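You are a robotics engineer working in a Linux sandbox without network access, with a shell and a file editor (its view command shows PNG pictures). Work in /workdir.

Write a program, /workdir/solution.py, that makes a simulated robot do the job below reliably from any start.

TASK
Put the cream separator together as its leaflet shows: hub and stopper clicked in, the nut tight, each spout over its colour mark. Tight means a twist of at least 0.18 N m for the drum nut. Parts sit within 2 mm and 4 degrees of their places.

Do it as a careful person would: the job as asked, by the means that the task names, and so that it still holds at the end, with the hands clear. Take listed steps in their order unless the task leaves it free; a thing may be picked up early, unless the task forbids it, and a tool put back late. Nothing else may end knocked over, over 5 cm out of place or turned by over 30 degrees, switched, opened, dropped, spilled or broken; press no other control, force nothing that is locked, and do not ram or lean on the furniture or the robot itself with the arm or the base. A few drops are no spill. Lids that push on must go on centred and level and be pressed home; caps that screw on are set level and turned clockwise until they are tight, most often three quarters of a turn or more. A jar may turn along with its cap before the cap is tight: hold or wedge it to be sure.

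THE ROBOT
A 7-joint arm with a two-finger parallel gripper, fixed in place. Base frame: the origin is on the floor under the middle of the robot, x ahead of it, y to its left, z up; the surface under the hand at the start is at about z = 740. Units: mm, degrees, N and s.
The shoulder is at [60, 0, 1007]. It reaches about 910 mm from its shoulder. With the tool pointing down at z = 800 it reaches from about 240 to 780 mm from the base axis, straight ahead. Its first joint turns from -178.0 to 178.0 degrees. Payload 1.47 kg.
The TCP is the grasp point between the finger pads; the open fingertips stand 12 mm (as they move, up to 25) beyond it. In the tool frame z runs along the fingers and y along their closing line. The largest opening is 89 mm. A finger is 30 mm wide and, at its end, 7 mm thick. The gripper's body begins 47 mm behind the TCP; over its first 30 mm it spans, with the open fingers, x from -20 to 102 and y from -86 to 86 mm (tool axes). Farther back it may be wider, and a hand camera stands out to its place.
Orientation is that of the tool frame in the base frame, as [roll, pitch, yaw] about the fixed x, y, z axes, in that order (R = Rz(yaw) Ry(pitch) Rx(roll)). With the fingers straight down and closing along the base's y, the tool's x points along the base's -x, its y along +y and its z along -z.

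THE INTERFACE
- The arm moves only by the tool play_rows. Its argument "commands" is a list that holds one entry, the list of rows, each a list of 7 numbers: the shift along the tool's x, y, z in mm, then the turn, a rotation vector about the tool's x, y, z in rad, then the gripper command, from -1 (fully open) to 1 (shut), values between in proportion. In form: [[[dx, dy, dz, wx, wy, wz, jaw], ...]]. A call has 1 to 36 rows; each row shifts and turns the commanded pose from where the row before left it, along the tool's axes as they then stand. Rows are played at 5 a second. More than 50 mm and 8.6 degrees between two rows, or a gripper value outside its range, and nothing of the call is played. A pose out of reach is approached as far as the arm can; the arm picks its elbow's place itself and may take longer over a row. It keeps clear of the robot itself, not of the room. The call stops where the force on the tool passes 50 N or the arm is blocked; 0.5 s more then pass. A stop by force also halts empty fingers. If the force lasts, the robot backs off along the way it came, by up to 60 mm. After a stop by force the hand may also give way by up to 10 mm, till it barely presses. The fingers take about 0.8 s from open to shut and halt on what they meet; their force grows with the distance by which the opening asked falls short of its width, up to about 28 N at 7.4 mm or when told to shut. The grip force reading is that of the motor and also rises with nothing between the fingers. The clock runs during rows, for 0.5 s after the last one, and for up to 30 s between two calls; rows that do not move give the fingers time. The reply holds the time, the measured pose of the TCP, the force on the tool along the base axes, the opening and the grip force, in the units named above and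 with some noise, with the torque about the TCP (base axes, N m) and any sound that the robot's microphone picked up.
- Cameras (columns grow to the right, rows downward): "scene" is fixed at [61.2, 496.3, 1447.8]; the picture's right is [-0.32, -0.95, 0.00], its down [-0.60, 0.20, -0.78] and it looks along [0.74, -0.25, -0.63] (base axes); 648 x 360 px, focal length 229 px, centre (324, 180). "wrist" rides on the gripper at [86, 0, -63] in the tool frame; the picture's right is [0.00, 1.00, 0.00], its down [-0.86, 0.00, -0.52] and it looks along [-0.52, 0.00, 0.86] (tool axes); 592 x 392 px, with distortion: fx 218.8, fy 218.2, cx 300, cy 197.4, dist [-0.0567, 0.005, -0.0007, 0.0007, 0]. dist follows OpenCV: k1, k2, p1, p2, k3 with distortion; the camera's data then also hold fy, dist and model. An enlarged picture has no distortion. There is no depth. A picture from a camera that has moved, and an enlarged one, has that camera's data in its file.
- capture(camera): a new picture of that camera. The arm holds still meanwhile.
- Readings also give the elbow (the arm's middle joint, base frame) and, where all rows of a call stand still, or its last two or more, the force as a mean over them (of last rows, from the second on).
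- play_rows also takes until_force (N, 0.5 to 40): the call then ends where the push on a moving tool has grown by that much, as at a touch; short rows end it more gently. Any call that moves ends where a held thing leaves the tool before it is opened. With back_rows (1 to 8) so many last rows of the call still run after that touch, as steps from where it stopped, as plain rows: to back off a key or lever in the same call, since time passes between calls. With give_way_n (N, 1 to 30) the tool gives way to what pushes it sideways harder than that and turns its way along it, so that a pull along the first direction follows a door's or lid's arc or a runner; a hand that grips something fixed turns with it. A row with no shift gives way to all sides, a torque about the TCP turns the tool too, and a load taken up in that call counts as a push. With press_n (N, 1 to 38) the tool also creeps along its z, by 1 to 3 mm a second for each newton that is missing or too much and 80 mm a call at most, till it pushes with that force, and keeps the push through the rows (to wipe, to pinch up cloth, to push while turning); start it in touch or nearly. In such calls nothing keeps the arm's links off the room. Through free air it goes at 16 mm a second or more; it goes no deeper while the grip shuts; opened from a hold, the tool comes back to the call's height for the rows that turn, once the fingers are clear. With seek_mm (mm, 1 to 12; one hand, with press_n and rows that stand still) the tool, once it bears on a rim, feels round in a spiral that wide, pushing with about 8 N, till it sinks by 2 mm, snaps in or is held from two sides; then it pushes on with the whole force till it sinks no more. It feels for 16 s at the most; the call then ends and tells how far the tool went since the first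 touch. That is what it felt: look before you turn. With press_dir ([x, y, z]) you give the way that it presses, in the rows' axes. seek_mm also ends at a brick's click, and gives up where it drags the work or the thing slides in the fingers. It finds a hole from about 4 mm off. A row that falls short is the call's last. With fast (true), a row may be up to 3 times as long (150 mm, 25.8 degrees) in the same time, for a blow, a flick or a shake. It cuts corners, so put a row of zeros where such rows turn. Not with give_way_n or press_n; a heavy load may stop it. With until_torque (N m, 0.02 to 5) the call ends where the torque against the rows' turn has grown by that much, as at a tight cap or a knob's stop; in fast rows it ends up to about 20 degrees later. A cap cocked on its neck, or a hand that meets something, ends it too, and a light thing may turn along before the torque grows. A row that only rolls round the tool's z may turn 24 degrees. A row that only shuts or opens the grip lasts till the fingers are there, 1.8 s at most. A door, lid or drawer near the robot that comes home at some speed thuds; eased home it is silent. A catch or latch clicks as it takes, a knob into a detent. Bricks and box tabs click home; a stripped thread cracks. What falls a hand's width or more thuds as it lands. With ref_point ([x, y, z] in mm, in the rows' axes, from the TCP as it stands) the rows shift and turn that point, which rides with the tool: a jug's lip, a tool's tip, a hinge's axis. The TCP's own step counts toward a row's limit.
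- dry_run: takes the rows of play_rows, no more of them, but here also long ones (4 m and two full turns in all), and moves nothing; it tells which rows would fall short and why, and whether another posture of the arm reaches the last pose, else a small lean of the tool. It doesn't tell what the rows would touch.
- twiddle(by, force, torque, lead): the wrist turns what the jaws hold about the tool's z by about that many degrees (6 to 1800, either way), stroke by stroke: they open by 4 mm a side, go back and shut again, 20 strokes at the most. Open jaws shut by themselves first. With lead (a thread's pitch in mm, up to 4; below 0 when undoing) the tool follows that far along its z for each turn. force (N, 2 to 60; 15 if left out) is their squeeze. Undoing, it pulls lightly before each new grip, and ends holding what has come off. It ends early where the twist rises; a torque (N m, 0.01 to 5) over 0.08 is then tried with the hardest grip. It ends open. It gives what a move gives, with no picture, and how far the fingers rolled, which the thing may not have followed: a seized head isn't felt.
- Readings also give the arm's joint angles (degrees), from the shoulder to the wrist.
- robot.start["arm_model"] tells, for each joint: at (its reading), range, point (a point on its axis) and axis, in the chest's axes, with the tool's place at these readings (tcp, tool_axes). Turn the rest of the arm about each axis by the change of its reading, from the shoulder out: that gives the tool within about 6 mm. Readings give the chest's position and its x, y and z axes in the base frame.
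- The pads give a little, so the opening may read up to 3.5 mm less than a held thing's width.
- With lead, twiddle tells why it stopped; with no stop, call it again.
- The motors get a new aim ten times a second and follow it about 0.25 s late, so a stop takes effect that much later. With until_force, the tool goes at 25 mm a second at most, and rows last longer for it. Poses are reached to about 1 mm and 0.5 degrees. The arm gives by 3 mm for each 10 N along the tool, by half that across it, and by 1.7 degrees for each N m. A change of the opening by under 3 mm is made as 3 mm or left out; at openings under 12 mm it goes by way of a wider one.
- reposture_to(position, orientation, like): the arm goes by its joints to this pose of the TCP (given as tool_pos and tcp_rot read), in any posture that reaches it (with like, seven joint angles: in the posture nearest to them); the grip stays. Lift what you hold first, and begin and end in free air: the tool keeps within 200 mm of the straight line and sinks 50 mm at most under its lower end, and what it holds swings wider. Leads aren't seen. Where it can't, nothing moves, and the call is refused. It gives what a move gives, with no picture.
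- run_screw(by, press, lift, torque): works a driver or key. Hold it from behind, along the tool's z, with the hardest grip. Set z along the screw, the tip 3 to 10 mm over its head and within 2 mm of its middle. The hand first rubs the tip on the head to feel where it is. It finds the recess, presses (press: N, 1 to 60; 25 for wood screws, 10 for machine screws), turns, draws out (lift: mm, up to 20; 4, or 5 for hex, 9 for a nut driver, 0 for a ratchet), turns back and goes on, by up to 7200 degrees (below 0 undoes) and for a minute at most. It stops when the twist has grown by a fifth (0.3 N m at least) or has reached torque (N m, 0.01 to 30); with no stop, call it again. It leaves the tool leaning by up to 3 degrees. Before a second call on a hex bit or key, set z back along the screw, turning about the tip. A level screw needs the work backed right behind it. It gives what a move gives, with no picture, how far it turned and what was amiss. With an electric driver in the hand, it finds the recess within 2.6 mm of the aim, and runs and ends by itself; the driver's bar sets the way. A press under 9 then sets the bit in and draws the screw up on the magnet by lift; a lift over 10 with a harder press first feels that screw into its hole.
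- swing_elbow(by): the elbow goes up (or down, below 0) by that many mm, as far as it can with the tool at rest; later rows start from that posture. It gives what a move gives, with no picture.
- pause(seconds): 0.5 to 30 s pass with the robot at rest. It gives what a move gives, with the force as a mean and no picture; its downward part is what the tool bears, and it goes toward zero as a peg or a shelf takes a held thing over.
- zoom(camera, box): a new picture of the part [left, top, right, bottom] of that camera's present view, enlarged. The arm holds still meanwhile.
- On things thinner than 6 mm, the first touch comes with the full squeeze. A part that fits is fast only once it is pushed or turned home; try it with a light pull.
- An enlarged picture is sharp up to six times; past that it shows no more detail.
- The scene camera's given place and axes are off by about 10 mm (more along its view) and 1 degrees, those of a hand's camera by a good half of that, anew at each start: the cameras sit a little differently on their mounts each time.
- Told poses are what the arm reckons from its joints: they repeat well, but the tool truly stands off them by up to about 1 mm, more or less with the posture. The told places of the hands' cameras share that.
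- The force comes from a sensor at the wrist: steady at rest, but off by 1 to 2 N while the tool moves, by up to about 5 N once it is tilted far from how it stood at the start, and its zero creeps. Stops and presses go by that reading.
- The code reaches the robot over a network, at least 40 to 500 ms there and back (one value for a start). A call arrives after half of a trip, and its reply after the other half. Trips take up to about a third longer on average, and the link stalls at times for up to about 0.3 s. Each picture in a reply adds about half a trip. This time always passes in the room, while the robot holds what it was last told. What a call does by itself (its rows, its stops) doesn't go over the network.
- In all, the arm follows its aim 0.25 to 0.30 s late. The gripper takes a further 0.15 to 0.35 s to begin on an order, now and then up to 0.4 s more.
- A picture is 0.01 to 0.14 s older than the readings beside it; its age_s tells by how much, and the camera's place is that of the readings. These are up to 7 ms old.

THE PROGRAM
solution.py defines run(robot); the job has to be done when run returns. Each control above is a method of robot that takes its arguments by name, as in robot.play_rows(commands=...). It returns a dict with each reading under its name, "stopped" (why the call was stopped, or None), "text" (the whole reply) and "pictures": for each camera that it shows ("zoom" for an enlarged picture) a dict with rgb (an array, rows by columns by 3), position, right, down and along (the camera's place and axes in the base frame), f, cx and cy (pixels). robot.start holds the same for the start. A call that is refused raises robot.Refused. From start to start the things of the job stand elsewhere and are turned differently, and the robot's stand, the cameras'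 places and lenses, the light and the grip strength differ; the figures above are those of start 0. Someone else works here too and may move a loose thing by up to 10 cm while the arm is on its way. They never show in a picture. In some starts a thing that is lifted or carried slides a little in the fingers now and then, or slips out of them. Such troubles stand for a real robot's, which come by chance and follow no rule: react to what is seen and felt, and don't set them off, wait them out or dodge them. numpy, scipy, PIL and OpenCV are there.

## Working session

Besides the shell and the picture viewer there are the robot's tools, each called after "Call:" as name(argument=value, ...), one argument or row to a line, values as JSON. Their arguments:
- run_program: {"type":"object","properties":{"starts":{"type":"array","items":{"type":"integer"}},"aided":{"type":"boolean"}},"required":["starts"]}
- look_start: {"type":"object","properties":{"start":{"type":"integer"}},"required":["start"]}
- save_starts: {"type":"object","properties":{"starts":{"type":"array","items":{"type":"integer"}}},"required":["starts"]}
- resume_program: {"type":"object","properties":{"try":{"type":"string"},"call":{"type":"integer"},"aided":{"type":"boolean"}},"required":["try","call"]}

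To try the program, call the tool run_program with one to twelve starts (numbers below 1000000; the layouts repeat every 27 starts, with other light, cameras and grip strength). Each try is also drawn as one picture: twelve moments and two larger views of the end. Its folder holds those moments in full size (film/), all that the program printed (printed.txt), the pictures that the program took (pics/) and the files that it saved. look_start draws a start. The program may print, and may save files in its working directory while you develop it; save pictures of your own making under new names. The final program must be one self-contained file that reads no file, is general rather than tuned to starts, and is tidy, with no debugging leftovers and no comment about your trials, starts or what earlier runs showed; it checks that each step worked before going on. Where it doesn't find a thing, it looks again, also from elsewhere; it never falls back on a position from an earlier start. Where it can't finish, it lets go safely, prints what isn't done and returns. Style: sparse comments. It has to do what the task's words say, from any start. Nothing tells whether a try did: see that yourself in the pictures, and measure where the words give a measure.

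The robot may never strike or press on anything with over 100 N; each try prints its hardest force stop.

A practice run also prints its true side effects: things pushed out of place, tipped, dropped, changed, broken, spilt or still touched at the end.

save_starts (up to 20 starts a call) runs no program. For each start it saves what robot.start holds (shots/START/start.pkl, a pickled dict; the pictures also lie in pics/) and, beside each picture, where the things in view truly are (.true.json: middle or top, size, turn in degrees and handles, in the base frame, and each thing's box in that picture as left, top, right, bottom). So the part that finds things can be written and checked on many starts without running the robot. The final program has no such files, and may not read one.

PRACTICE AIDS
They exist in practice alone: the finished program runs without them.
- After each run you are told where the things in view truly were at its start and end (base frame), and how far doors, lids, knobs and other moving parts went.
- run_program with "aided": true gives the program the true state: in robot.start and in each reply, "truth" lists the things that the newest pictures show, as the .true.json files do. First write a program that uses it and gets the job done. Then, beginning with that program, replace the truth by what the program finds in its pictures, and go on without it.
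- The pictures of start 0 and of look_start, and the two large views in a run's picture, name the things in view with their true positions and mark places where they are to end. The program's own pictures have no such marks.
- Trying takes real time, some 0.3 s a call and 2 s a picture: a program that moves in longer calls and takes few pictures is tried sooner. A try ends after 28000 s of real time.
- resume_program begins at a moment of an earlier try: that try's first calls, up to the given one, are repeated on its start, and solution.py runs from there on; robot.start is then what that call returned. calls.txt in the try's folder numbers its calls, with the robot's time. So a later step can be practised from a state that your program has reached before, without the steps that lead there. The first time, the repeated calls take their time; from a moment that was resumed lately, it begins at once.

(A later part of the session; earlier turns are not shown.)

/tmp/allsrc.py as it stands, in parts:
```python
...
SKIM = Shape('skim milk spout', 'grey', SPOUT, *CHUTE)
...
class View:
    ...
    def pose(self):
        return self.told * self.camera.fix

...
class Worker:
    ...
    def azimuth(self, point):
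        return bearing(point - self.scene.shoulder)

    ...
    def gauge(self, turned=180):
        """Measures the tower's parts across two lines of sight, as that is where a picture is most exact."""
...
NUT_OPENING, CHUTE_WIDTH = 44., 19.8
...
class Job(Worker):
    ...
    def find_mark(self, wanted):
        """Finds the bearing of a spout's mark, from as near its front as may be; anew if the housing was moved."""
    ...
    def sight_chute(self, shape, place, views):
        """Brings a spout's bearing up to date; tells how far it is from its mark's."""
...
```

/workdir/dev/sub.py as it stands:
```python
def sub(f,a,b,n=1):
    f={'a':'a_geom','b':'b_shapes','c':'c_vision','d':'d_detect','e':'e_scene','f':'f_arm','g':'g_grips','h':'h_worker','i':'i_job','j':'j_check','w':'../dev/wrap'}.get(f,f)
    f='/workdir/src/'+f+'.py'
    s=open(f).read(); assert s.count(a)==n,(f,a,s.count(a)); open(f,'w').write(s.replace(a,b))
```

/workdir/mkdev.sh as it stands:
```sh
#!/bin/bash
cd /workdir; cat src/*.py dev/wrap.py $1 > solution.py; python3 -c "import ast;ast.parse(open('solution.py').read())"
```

```bash
cd /workdir && cat > /tmp/e.py <<'EOF'
from sub import sub
sub('i',"        return arm.pose.p[2] - aim.p[2]\n","        return arm.pose.p[2] - aim.p[2] - EARLY_TOUCH\n")
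sub('i',"NUT_OPENING, CHUTE_WIDTH = 44., 19.8\n","NUT_OPENING, CHUTE_WIDTH = 44., 19.8\nEARLY_TOUCH = .8  # the fingers feel a top this much higher than the camera sees it\n")
sub('i',"        return abs(high) < 1.2\n","        return -1.5 < high < .5\n")
sub('i',"            if high < 2:\n","            if high < 1.6:\n")
sub('i',"high is not None and abs(high) < 2:","high is not None and -2.6 < high < 2:")
sub('i','''        for _ in range(8):
            for shape, _ in spouts:
                self.find_mark(shape)
            views = self.gauge(self.marks[SKIM][1] + 225 - self.azimuth(scene.base.p))
            astray = [(place, off) for shape, place in spouts if abs(off := self.sight_chute(shape, place, views)) > 2]
''','''        for allowed in np.linspace(2, 3.4, 9):
            for shape, _ in spouts:
                self.find_mark(shape)
            views = self.gauge(self.marks[SKIM][1] + 225 - self.azimuth(scene.base.p))
            turned = [(place, self.sight_chute(shape, place, views)) for shape, place in spouts]
            astray = [(place, off) for place, off in turned if abs(off) > allowed]
''')
EOF
./py /tmp/e.py; for r in 064_start17 064_start26 064_start32 064_start37 064_start43 064_start49 064_start50 065_start27 065_start33 065_start34 065_start35 065_start38 065_start40 065_start44 065_start45 068_start29 068_start36 068_start39 068_start41 070_start46 070_start47 070_start48 070_start51 070_start52 070_start53 070_start57 070_start58; do echo -n "$r "; dev/lg $r | grep " chute " | sed 's/.*spout \([^ ]*\) err.*yaw \(.*\)/\1(\2)/' | tr '\n' ' ' | cut -c1-130; echo; done
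```

```text
064_start17 +1.0(0.5) +3.0(0.7) +1.0(0.5) +1.0(0.7) +1.0(0.5) +1.0(0.7) 

064_start26 -2.0(-1.0) +2.0(1.2) +0.5(0.5) +2.0(0.2) +0.5(0.5) +0.0(0.2) +0.5(0.5) +0.0(0.2) 

064_start32 -0.5(-1.0) -1.5(-0.9) 

064_start37 +1.5(1.5) +0.5(-0.4) 

064_start43 -0.5(-0.5) +1.5(0.7) 

064_start49 +0.0(0.4) +0.0(-0.7) 

064_start50 +1.5(1.2) +0.5(-0.7) 

065_start27 -1.0(0.0) +0.5(1.1) 

065_start33 -0.0(-0.4) +0.5(-0.8) 

065_start34 +1.0(1.1) -0.5(-0.3) 

065_start35 +0.0(-0.9) -0.5(-0.5) 

065_start38 +1.0(-0.7) +2.5(0.7) +2.5(0.8) +1.0(1.2) -1.0(-0.7) -0.5(0.7) -1.0(-0.7) -0.5(0.7) 

065_start40 +1.5(1.1) +2.0(0.1) -0.0(-0.4) +1.5(1.6) +1.5(1.1) +1.5(1.6) 

065_start44 +0.5(0.9) -0.0(-0.4) 

065_start45 -0.0(0.6) -1.5(-0.7) 

068_start29 +2.0(1.0) +1.0(0.2) -0.5(-0.5) +1.0(1.2) +1.0(1.0) +1.0(1.2) 

068_start36 -0.0(-0.0) +1.5(0.5) 

068_start39 +0.0(-0.6) +0.5(0.2) 

068_start41 -0.0(1.1) -0.0(0.2) 

070_start46 +1.0(0.9) -0.5(0.5) 

070_start47 +3.0(1.3) +7.5(-0.5) +1.0(1.3) +6.0(-0.0) +1.0(1.3) +2.0(1.0) +1.0(1.3) +2.0(1.0) +1.0(1.3) +2.0(1.0) +1.0(1.3) +2.0(1.0) +1.0(1.3

070_start48 -1.0(0.6) -3.5(0.0) -1.0(0.6) +0.5(1.0) -1.0(0.6) +0.5(1.0) 

070_start51 -2.0(-0.7) +2.0(1.5) +0.5(0.8) +2.0(0.5) +0.5(0.8) +0.5(-1.0) 

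070_start52 +1.0(1.2) +0.5(-0.3) 

070_start53 +1.5(1.2) +0.5(0.6) 

070_start57 +0.5(0.2) -0.5(-1.1) 

070_start58 +1.5(0.9) +0.0(0.7) 
```

```bash
cd /workdir && ./mkdev.sh && python3 -m py_compile solution.py && python3 /tmp/unused.py; awk 'length>120{print FILENAME": "FNR}' src/*.py
```

```text
unused def run
```

Call:
run_program(
  starts=[59,60,61,62,64,67,69,70],
  aided=true,
)

```text
start 59: the program ran to its end; ended at 1234 s after 465 calls; force stops 0; side effects: none; picture: runs/071_start59/film.png
truly, at the start (base frame, mm): separator housing middle [295.0, 392.0, 790.0], turned -41.0 degrees; rubber gasket middle [73.0, 493.0, 760.0], turned -42.0 degrees; cone disc middle [10.0, 682.0, 767.0], turned -41.0 degrees; cone disc middle [32.0, 595.0, 759.0], turned -158.0 degrees; cone disc middle [125.0, 519.0, 763.0], turned 141.0 degrees; cone disc middle [203.0, 511.0, 767.0], turned -41.0 degrees; cone disc middle [235.0, 596.0, 759.0], turned -107.0 degrees; long necked disc middle [24.0, 461.0, 760.0], turned -167.0 degrees; drum hood middle [200.0, 728.0, 777.0], turned 59.0 degrees; skim milk spout middle [399.0, 190.0, 771.0], turned 90.0 degrees; cream spout middle [528.0, 1.0, 771.0], turned 30.0 degrees; float chamber middle [93.0, 807.0, 763.0], turned -12.0 degrees; hollow float middle [599.0, 193.0, 758.0], turned 167.0 degrees; milk bowl middle [581.0, 356.0, 781.0], turned 45.0 degrees; drum hub middle [314.0, 629.0, 765.0], turned -128.0 degrees; drum nut middle [107.0, 437.0, 756.0], turned -121.0 degrees
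truly, at the end (base frame, mm): separator housing middle [295.0, 392.0, 790.0], turned -41.0 degrees; rubber gasket middle [294.0, 391.0, 834.0], turned -84.0 degrees; drum hood middle [295.0, 391.0, 863.0], turned -1.0 degrees; skim milk spout middle [458.0, 213.0, 771.0], turned 54.0 degrees; cream spout middle [528.0, 1.0, 771.0], turned 30.0 degrees; float chamber middle [93.0, 807.0, 763.0], turned -12.0 degrees; hollow float middle [599.0, 193.0, 758.0], turned 167.0 degrees; milk bowl middle [581.0, 356.0, 781.0], turned 45.0 degrees; drum hub middle [295.0, 391.0, 864.0], turned -17.0 degrees; drum nut middle [295.0, 391.0, 896.0], turned -165.0 degrees; milk stopper middle [612.0, 118.0, 760.0], turned -7.0 degrees; spout board middle [509.0, 180.0, 752.0], turned -48.0 degrees; cheese press leaflet middle [763.0, 473.0, 873.0], turned -45.0 degrees
Stopped: the housing is no longer to be found. Not done: skim milk spout, cream spout, float chamber, float, m

start 60: the program ran to its end; ended at 2324 s after 833 calls; force stops 0; side effects: none; picture: runs/071_start60/film.png
truly, at the start (base frame, mm): separator housing middle [590.0, 65.0, 790.0], turned -90.0 degrees; rubber gasket middle [487.0, 313.0, 760.0], turned -86.0 degrees; cone disc middle [608.0, 548.0, 755.0], turned -24.0 degrees; cone disc middle [581.0, 406.0, 767.0], turned -86.0 degrees; cone disc middle [637.0, 338.0, 759.0], turned -180.0 degrees; cone disc middle [560.0, 214.0, 759.0], turned -89.0 degrees; cone disc middle [436.0, 479.0, 759.0], turned -81.0 degrees; long necked disc middle [481.0, 399.0, 770.0], turned -86.0 degrees; drum hood middle [780.0, 335.0, 773.0], turned 160.0 degrees; skim milk spout middle [538.0, -135.0, 771.0], turned 53.0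 degrees; cream spout middle [523.0, -297.0, 771.0], turned -5.0 degrees; float chamber middle [757.0, 489.0, 764.0], turned 45.0 degrees; hollow float middle [681.0, -320.0, 758.0], turned -172.0 degrees; milk bowl middle [747.0, -166.0, 783.0], turned 87.0 degrees; drum hub middle [699.0, 250.0, 770.0], turned 33.0 degrees; drum nut middle [467.0, 198.0, 756.0], turned 42.0 degrees
truly, at the end (base frame, mm): separator housing middle [590.0, 65.0, 790.0], turned -90.0 degrees; skim milk spout middle [571.0, 84.0, 851.0], turned -136.0 degrees; cream spout middle [572.0, 44.0, 887.0], turned -45.0 degrees; float chamber middle [592.0, 64.0, 918.0], turned -59.0 degrees; milk bowl middle [592.0, 64.0, 961.0], turned 103.0 degrees; milk stopper middle [592.0, 64.0, 973.0], turned -53.0 degrees
Done: the nut bears 0.34 N m; farthest off the axis is the hood, by 1.1 mm.

start 61: the program ran to its end; ended at 2075 s after 890 calls; force stops 0; side effects: none; picture: runs/071_start61/film.png
truly, at the start (base frame, mm): separator housing middle [313.0, 419.0, 790.0], turned -44.0 degrees; rubber gasket middle [93.0, 532.0, 760.0], turned -48.0 degrees; cone disc middle [-38.0, 692.0, 759.0], turned 78.0 degrees; cone disc middle [108.0, 662.0, 767.0], turned -48.0 degrees; cone disc middle [166.0, 599.0, 767.0], turned -48.0 degrees; cone disc middle [224.0, 535.0, 767.0], turned -48.0 degrees; cone disc middle [58.0, 487.0, 758.0], turned -5.0 degrees; long necked disc middle [34.0, 595.0, 770.0], turned -48.0 degrees; drum hood middle [239.0, 682.0, 777.0], turned -48.0 degrees; skim milk spout middle [392.0, 235.0, 771.0], turned -44.0 degrees; cream spout middle [539.0, 80.0, 771.0], turned -134.0 degrees; float chamber middle [190.0,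 792.0, 766.0], turned 123.0 degrees; hollow float middle [715.0, 282.0, 756.0], turned -124.0 degrees; milk bowl middle [603.0, 399.0, 782.0], turned -54.0 degrees; drum hub middle [308.0, 645.0, 770.0], turned 168.0 degrees; drum nut middle [138.0, 394.0, 751.0], turned 55.0 degrees
truly, at the end (base frame, mm): separator housing middle [313.0, 419.0, 790.0], turned -44.0 degrees; skim milk spout middle [286.0, 417.0, 851.0], turned -90.0 degrees; cream spout middle [314.0, 391.0, 887.0], turned 1.0 degrees; float chamber middle [313.0, 419.0, 918.0], turned 50.0 degrees; milk bowl middle [314.0, 419.0, 961.0], turned -41.0 degrees; milk stopper middle [314.0, 419.0, 973.0], turned -29.0 degrees
Done: the nut bears 0.33 N m; farthest off the axis is the skim milk spout, by 1.3 mm.

start 62: the program ran to its end; ended at 1700 s after 717 calls; force stops 0; side effects: none; picture: runs/071_start62/film.png
truly, at the start (base frame, mm): separator housing middle [442.0, 322.0, 790.0], turned -45.0 degrees; rubber gasket middle [208.0, 419.0, 760.0], turned -40.0 degrees; cone disc middle [187.0, 365.0, 758.0], turned -169.0 degrees; cone disc middle [31.0, 512.0, 756.0], turned -33.0 degrees; cone disc middle [237.0, 569.0, 759.0], turned -54.0 degrees; cone disc middle [338.0, 441.0, 767.0], turned -40.0 degrees; cone disc middle [92.0, 587.0, 759.0], turned 2.0 degrees; long necked disc middle [105.0, 454.0, 762.0], turned 115.0 degrees; drum hood middle [365.0, 652.0, 775.0], turned -168.0 degrees; skim milk spout middle [543.0, 151.0, 771.0], turned 92.0 degrees; cream spout middle [633.0, 15.0, 771.0], turned 34.0 degrees; float chamber middle [250.0, 753.0, 762.0], turned -153.0 degrees; hollow float middle [802.0, 41.0, 754.0], turned -169.0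 degrees; milk bowl middle [714.0, 280.0, 783.0], turned -140.0 degrees; drum hub middle [477.0, 560.0, 764.0], turned 18.0 degrees; drum nut middle [300.0, 340.0, 756.0], turned 31.0 degrees
truly, at the end (base frame, mm): separator housing middle [442.0, 322.0, 790.0], turned -45.0 degrees; skim milk spout middle [415.0, 322.0, 851.0], turned -90.0 degrees; cream spout middle [443.0, 296.0, 887.0], turned 0.0 degrees; float chamber middle [443.0, 324.0, 918.0], turned 147.0 degrees; milk bowl middle [443.0, 323.0, 961.0], turned -120.0 degrees; milk stopper middle [443.0, 323.0, 973.0], turned 109.0 degrees
Done: the nut bears 0.35 N m; farthest off the axis is the float chamber, by 1.3 mm.

start 64: the program ran to its end; ended at 1327 s after 524 calls; force stops 0; side effects: none; picture: runs/071_start64/film.png
truly, at the start (base frame, mm): separator housing middle [490.0, 15.0, 790.0], turned -90.0 degrees; rubber gasket middle [425.0, 274.0, 760.0], turned -96.0 degrees; cone disc middle [515.0, 483.0, 757.0], turned -14.0 degrees; cone disc middle [483.0, 264.0, 759.0], turned 27.0 degrees; cone disc middle [580.0, 252.0, 759.0], turned 170.0 degrees; cone disc middle [516.0, 178.0, 767.0], turned -96.0 degrees; cone disc middle [401.0, 478.0, 756.0], turned -75.0 degrees; long necked disc middle [434.0, 360.0, 770.0], turned -96.0 degrees; drum hood middle [669.0, 258.0, 777.0], turned 104.0 degrees; skim milk spout middle [402.0, -219.0, 771.0], turned 54.0 degrees; cream spout middle [391.0, -382.0, 771.0], turned -4.0 degrees; float chamber middle [659.0, 441.0, 766.0], turned 85.0 degrees; hollow float middle [670.0, -381.0, 754.0], turned 86.0 degrees; milk bowl middle [552.0, -245.0, 783.0], turned -84.0 degrees; drum hub middle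 [626.0, 171.0, 790.0], turned -96.0 degrees; drum nut middle [398.0, 161.0, 756.0], turned -117.0 degrees
truly, at the end (base frame, mm): separator housing middle [490.0, 15.0, 790.0], turned -90.0 degrees; skim milk spout middle [471.0, 35.0, 851.0], turned -135.0 degrees; cream spout middle [471.0, -4.0, 887.0], turned -46.0 degrees; float chamber middle [491.0, 15.0, 918.0], turned 24.0 degrees; hollow float middle [491.0, 14.0, 919.0], turned -135.0 degrees; milk bowl middle [509.0, -220.0, 783.0], turned -129.0 degrees; milk stopper middle [610.0, -422.0, 760.0], turned 97.0 degrees; spout board middle [485.0, -292.0, 752.0], turned -84.0 degrees; cheese press leaflet middle [874.0, -255.0, 873.0], turned -90.0 degrees
Stopped: the housing is no longer to be found. Not done: milk bowl, stopper.

start 67: the program ran to its end; ended at 1862 s after 728 calls; force stops 0; side effects: none; picture: runs/071_start67/film.png
truly, at the start (base frame, mm): separator housing middle [422.0, 375.0, 790.0], turned -44.0 degrees; rubber gasket middle [168.0, 438.0, 760.0], turned -43.0 degrees; cone disc middle [68.0, 647.0, 757.0], turned -179.0 degrees; cone disc middle [291.0, 571.0, 759.0], turned -56.0 degrees; cone disc middle [211.0, 540.0, 759.0], turned 77.0 degrees; cone disc middle [299.0, 453.0, 767.0], turned -43.0 degrees; cone disc middle [13.0, 503.0, 757.0], turned -114.0 degrees; long necked disc middle [105.0, 497.0, 770.0], turned -43.0 degrees; drum hood middle [346.0, 655.0, 775.0], turned -9.0 degrees; skim milk spout middle [495.0, 156.0, 771.0], turned 98.0 degrees; cream spout middle [600.0, 31.0, 771.0], turned 40.0 degrees; float chamber middle [179.0, 741.0, 764.0], turned 104.0 degrees; hollow float middle [765.0, 139.0,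 758.0], turned -148.0 degrees; milk bowl middle [621.0, 241.0, 783.0], turned -40.0 degrees; drum hub middle [371.0, 536.0, 790.0], turned -43.0 degrees; drum nut middle [226.0, 336.0, 756.0], turned -155.0 degrees
truly, at the end (base frame, mm): separator housing middle [422.0, 375.0, 790.0], turned -44.0 degrees; skim milk spout middle [393.0, 375.0, 851.0], turned -89.0 degrees; cream spout middle [422.0, 348.0, 887.0], turned 1.0 degrees; float chamber middle [421.0, 375.0, 918.0], turned 60.0 degrees; milk bowl middle [422.0, 375.0, 961.0], turned -22.0 degrees; milk stopper middle [422.0, 375.0, 973.0], turned -27.0 degrees; spout board middle [605.0, 160.0, 752.0], turned -40.0 degrees
Done: the nut bears 0.34 N m; farthest off the axis is the stopper, by 0.9 mm.

start 69: the program ran to its end; ended at 566 s after 202 calls; force stops 0; side effects: none; picture: runs/071_start69/film.png
truly, at the start (base frame, mm): separator housing middle [407.0, 357.0, 790.0], turned -45.0 degrees; rubber gasket middle [169.0, 449.0, 760.0], turned -41.0 degrees; cone disc middle [106.0, 637.0, 767.0], turned -41.0 degrees; cone disc middle [140.0, 556.0, 759.0], turned 15.0 degrees; cone disc middle [375.0, 645.0, 755.0], turned 141.0 degrees; cone disc middle [278.0, 420.0, 759.0], turned 158.0 degrees; cone disc middle [34.0, 607.0, 759.0], turned -142.0 degrees; long necked disc middle [101.0, 469.0, 762.0], turned 100.0 degrees; drum hood middle [233.0, 511.0, 777.0], turned 112.0 degrees; skim milk spout middle [520.0, 171.0, 771.0], turned 88.0 degrees; cream spout middle [601.0, 29.0, 771.0], turned 30.0 degrees; float chamber middle [220.0, 690.0, 766.0], turned 120.0 degrees; hollow float middle [763.0, 132.0, 758.0], turned 152.0 degrees;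 milk bowl middle [707.0, 274.0, 783.0], turned -57.0 degrees; drum hub middle [433.0, 547.0, 759.0], turned -85.0 degrees; drum nut middle [202.0, 378.0, 756.0], turned 33.0 degrees
truly, at the end (base frame, mm): separator housing middle [407.0, 357.0, 790.0], turned -45.0 degrees; rubber gasket middle [169.0, 449.0, 760.0], turned -41.0 degrees; cone disc middle [106.0, 637.0, 767.0], turned -41.0 degrees; cone disc middle [140.0, 556.0, 759.0], turned 15.0 degrees; cone disc middle [375.0, 645.0, 755.0], turned 141.0 degrees; cone disc middle [278.0, 420.0, 759.0], turned 158.0 degrees; cone disc middle [34.0, 607.0, 759.0], turned -142.0 degrees; long necked disc middle [101.0, 469.0, 762.0], turned 100.0 degrees; drum hood middle [233.0, 511.0, 777.0], turned 112.0 degrees; skim milk spout middle [520.0, 171.0, 771.0], turned 88.0 degrees; cream spout middle [601.0, 29.0, 771.0], turned 30.0 degrees; float chamber middle [220.0, 690.0, 766.0], turned 120.0 degrees; hollow float middle [763.0, 132.0, 758.0], turned 152.0 degrees; milk bowl middle [707.0, 274.0, 783.0], turned -57.0 degrees; drum hub middle [644.0, 485.0, 760.0], turned -84.0 degrees; drum nut middle [202.0, 378.0, 756.0], turned 33.0 degrees
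Stopped: the hub was not found. Not done: hub, gasket, cone disc, cone disc, cone disc, cone disc, cone disc,

start 70: the program ran to its end; ended at 1512 s after 653 calls; force stops 0; side effects: none; picture: runs/071_start70/film.png
truly, at the start (base frame, mm): separator housing middle [440.0, -35.0, 790.0], turned -90.0 degrees; rubber gasket middle [327.0, 206.0, 760.0], turned -85.0 degrees; cone disc middle [372.0, 424.0, 758.0], turned 100.0 degrees; cone disc middle [468.0, 311.0, 759.0], turned 116.0 degrees; cone disc middle [356.0, 303.0, 759.0], turned -126.0 degrees; cone disc middle [469.0, 111.0, 759.0], turned 157.0 degrees; cone disc middle [455.0, 390.0, 759.0], turned -165.0 degrees; long necked disc middle [277.0, 239.0, 762.0], turned -88.0 degrees; drum hood middle [558.0, 208.0, 777.0], turned -124.0 degrees; skim milk spout middle [379.0, -227.0, 771.0], turned 46.0 degrees; cream spout middle [345.0, -386.0, 771.0], turned -12.0 degrees; float chamber middle [590.0, 358.0, 765.0], turned -73.0 degrees; hollow float middle [612.0, -469.0, 756.0], turned 100.0 degrees; milk bowl middle [602.0, -245.0, 783.0], turned -15.0 degrees; drum hub middle [569.0, 119.0, 765.0], turned -174.0 degrees; drum nut middle [304.0, 78.0, 755.0], turned -23.0 degrees
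truly, at the end (base frame, mm): separator housing middle [440.0, -35.0, 790.0], turned -90.0 degrees; skim milk spout middle [421.0, -16.0, 851.0], turned -134.0 degrees; cream spout middle [421.0, -56.0, 887.0], turned -44.0 degrees; float chamber middle [441.0, -36.0, 918.0], turned -72.0 degrees; milk bowl middle [441.0, -35.0, 961.0], turned 5.0 degrees; milk stopper middle [441.0, -35.0, 973.0], turned -118.0 degrees
Done: the nut bears 0.33 N m; farthest off the axis is the skim milk spout, by 0.9 mm.
```

```bash
cd /workdir; dev/lg 071_start59 | tail -26 | cut -c1-200; echo; dev/lg 071_start64 | tail -26 | cut -c1-200; echo; dev/lg 071_start69 | grep -v "^\[ *[0-9]*\] [a-z ]* \[[-0-9]" | cut -c1-200 | head -50
```

```text
[391] . twiddle 391 ['fingers rolled: 990.0','strokes: 7'] [295.3,390.8,920.4] F [-0.2,-0.4,0.3] w 50.7 
[392] . twiddle 392 ['fingers rolled: 900.0','strokes: 6'] [295.2,391.2,917.2] F [0.2,0.1,0.5] w 50.7 
[393] . twiddle 393 the twist at the wrist rose to the torque asked for ['fingers rolled: 133.0','strokes: 3'] [294.6,391.0,916.8] F [-0.2,-
[412] twist 0.34 True
[419] tower True 0.52 [295.6,392.2,739.4] err [0.6,0.2,-0.5] tilt 0.0/0
[419] gauge [(-43,39),(46,39)] err [0.7,0.2,-0.5] t hood +0.3+0.0
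[425] touch 162.0 -0.1
[426] == MOUNTED nut 150 call 426
[433] tower True 0.47 [295.6,392.1,739.4] err [0.6,0.1,-0.5] tilt 0.0/0
[433] gauge [(-133,39),(-223,39)] err [0.6,0.0,-0.5] t hood +0.3-0.1
[433] mark 183.8 rel -45.2
[433] plan skim milk spout cost 6.0 w 4.6 lean 16 tool tilt 16 [402.8,145.0,801.7]
[437] confirm skim milk spout moved 0.3 0.81 err [0.1,0.5,-0.0] tilt 0.0/0 yaw -0.5
[441] gripped w 4.8 reach 12 short -0.6
[442] mark 183.8 rel -45.2
[445] held 0.68 shift [-0.1,0.3,0.1] turn 0.5 err [1.1,1.3,0.1] tilt 0.8/0 yaw 0.3
[445] tower False 0.23 [295.6,392.0,739.4] err [0.6,0.0,-0.5] tilt 0.0/0
[449] tower True 0.30 [295.5,392.1,739.4] err [0.5,0.1,-0.5] tilt 0.0/0
[453] tower False 0.04 [229.5,358.1,739.4] err [-65.5,-33.9,-0.5] tilt 0.0/0
[455] tower False 0.19 [297.5,394.1,739.4] err [2.5,2.1,-0.5] tilt 0.0/0
[455] tower False 0.08 [241.5,390.1,739.4] err [-53.5,-1.9,-0.5] tilt 0.0/0
[455] tower False 0.07 [265.5,342.1,739.4] err [-29.5,-49.9,-0.5] tilt 0.0/0
[457] !! Stopped: the housing is no longer to be found. Not done: skim milk spout,cream spout,float chamber,float,milk bowl,stopper.
[458] held 0.64 shift [-0.2,-0.2,0.2] turn 0.2 err [1.5,-0.4,-6.7] tilt 15.6/16 yaw -1.4
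[463] laid [448.8,173.9,853.9] tool tilt 16
[465] end,real 1715 s

[492] gauge [(-46,39),(43,39)] err [0.8,0.3,-0.9] t skim mi -0.1+0.3 cream s +0.2+0.3 float c +0.3-0.1 float +0.3-0.2
[492] == MOUNTED float 171 call 492
[492] plan milk bowl cost 1.4 w 21.6 lean 4 tool tilt 4 [553.5,-244.9,787.9]
[495] confirm milk bowl moved 2.5 0.72 err [0.3,0.6,-0.7] tilt 0.3/0
[495] plan milk bowl cost 0.6 w 21.6 lean 0 tool tilt 0 [554.3,-243.4,786.2]
[497] confirm milk bowl moved 0.2 0.73 err [0.1,0.6,-0.6] tilt 0.4/0
[501] gripped w 22.1 reach 9 short -0.0
[504] held 0.47 shift [3.2,0.0,0.0] turn 0.5 err [2.6,1.4,-0.9] tilt 0.2/0
[504] tower False 0.00 [490.8,15.3,739.0] err [0.8,0.3,-0.9] tilt 0.0/0
[508] tower False 0.14 [490.8,15.3,739.0] err [0.8,0.3,-0.9] tilt 0.0/0
[510] tower False 0.07 [481.1,33.2,739.0] err [-8.9,18.2,-0.9] tilt 0.0/0
[510] tower False 0.06 [565.1,145.2,739.0] err [75.1,130.2,-0.9] tilt 0.0/0
[510] tower False 0.03 [345.1,153.2,739.0] err [-144.9,138.2,-0.9] tilt 0.0/0
[512] tower False 0.07 [489.1,1.2,739.0] err [-0.9,-13.8,-0.9] tilt 0.0/0
[512] tower False 0.13 [469.1,-62.8,739.0] err [-20.9,-77.8,-0.9] tilt 0.0/0
[512] tower False 0.06 [621.1,-54.8,739.0] err [131.1,-69.8,-0.9] tilt 0.0/0
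[514] tower False 0.07 [493.1,17.2,739.0] err [3.1,2.2,-0.9] tilt 0.0/0
[514] tower False 0.07 [497.1,49.2,739.0] err [7.1,34.2,-0.9] tilt 0.0/0
[514] tower False 0.04 [513.1,-10.8,739.0] err [23.1,-25.8,-0.9] tilt 0.0/0
[516] tower False 0.06 [517.1,5.2,739.0] err [27.1,-9.8,-0.9] tilt 0.0/0
[516] tower False 0.05 [485.1,13.2,739.0] err [-4.9,-1.8,-0.9] tilt 0.0/0
[516] tower False 0.06 [361.1,53.2,739.0] err [-128.9,38.2,-0.9] tilt 0.0/0
[516] !! Stopped: the housing is no longer to be found. Not done: milk bowl,stopper.
[517] held 0.57 shift [0.3,0.1,0.3] turn 0.7 err [3.1,-0.8,-0.2] tilt 10.9/10
[522] laid [509.5,-219.3,841.5] tool tilt 1
[524] end,real 1739 s

[38] register cast -0.065 [86.2,-0.0,-63.1] [-0.4,-1.0,-0.2] [ 0.01 0.07 -0.04]
[74] tower True 0.21 [406.2,356.4,739.7] err [-0.8,-0.6,-0.2] tilt 0.0/0
[76] again True hub [432.8,546.2,758.5] 0.45 ->0.78 err [-0.2,-0.8,-0.5] tilt 107.4/108
[76] survey; boards [([209.0,559.3],-41.5),([628.5,155.2],-50.2)] screens [[38.6,248.0],[-31.0,276.3],[312.4,20.7]]
[76] plan hub cost 22.8 w 18 lean 96 tool tilt 16 [435.2,541.3,779.0]
[76] plan hub cost 3.9 w 18 lean 102 tool tilt 13 [430.2,532.5,774.9]
[76] plan hub cost 3.9 w 18 lean 102 tool tilt 13 [430.2,532.5,774.9]
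[80] confirm hub moved 0.5 0.68 err [-0.1,-0.8,0.0] tilt 107.4/108
[84] gripped w 18.1 reach 6 short 0.2
[86] held 0.83 shift [-0.4,-0.1,0.0] turn 0.5 err [-0.5,-1.5,-0.5] tilt 107.7/108
[86] plan hub cost 8.6 w 18 lean 84 tool tilt 24 [410.5,496.6,779.1]
[91] plan hub cost 8.8 w 18 lean 84 tool tilt 24 [410.5,496.6,779.1]
[96] confirm hub moved 1.9 0.58 err [0.7,-0.9,-0.8] tilt 108.1/108
[100] unfit 18 23.5
[102] !! Trying again: the fingers did not get round the hub.
[109] again True hub [414.0,501.3,759.1] 0.69 ->0.73 err [0.0,-0.7,-0.9] tilt 107.9/108
[109] search ['hub'] [('hub',[414.0,501.3,759.1],'0.69','err [0.0,-0.7,-0.9] tilt 107.9/108')]
[109] plan hub cost 14.4 w 18 lean 96 tool tilt 26 [408.1,507.5,778.6]
[113] confirm FAILED 0.03 err [-229.7,15.3,0.3] tilt 106.9/108
[113] !! Trying again: the hub is not where it was.
[118] search ['hub'] []
[122] search ['hub'] []
[126] tower True 0.67 [406.4,356.1,739.7] err [-0.6,-0.9,-0.2] tilt 0.0/0
[126] search_tower hub []
[162] tower True 0.35 [406.4,356.2,739.7] err [-0.6,-0.8,-0.2] tilt 0.0/0
[162] survey; boards [([209.0,559.4],-41.5),([628.9,155.0],-50.2)] screens [[38.6,248.0],[-31.3,276.2],[312.0,20.4]]
[198] tower True 0.21 [406.3,356.2,739.7] err [-0.7,-0.8,-0.2] tilt 0.0/0
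[200] again False hub [691.5,489.6,760.4] 0.33 ->0.16 err [47.5,4.6,0.4] tilt 101.0/108
[200] survey; boards [([209.5,559.4],-41.6),([629.3,154.7],-50.2)] screens [[38.2,247.6],[-31.9,276.1],[311.5,20.4]]
[200] !! Stopped: the hub was not found. Not done: hub,gasket,cone disc,cone disc,cone disc,cone disc,cone disc,long necked disc,hood,nut,sk
[202] end,real 702 s
```

```bash
cd /workdir; wc -l src/*.py; ls runs | tail -20
```

```text
   133 src/a_geom.py
   160 src/b_shapes.py
   269 src/c_vision.py
   271 src/d_detect.py
   146 src/e_scene.py
   145 src/f_arm.py
   122 src/g_grips.py
   354 src/h_worker.py
   797 src/i_job.py
  2397 total
068_start39
068_start41
068_start42
069_start31
070_start46
070_start47
070_start48
070_start51
070_start52
070_start53
070_start57
070_start58
071_start59
071_start60
071_start61
071_start62
071_start64
071_start67
071_start69
071_start70
```

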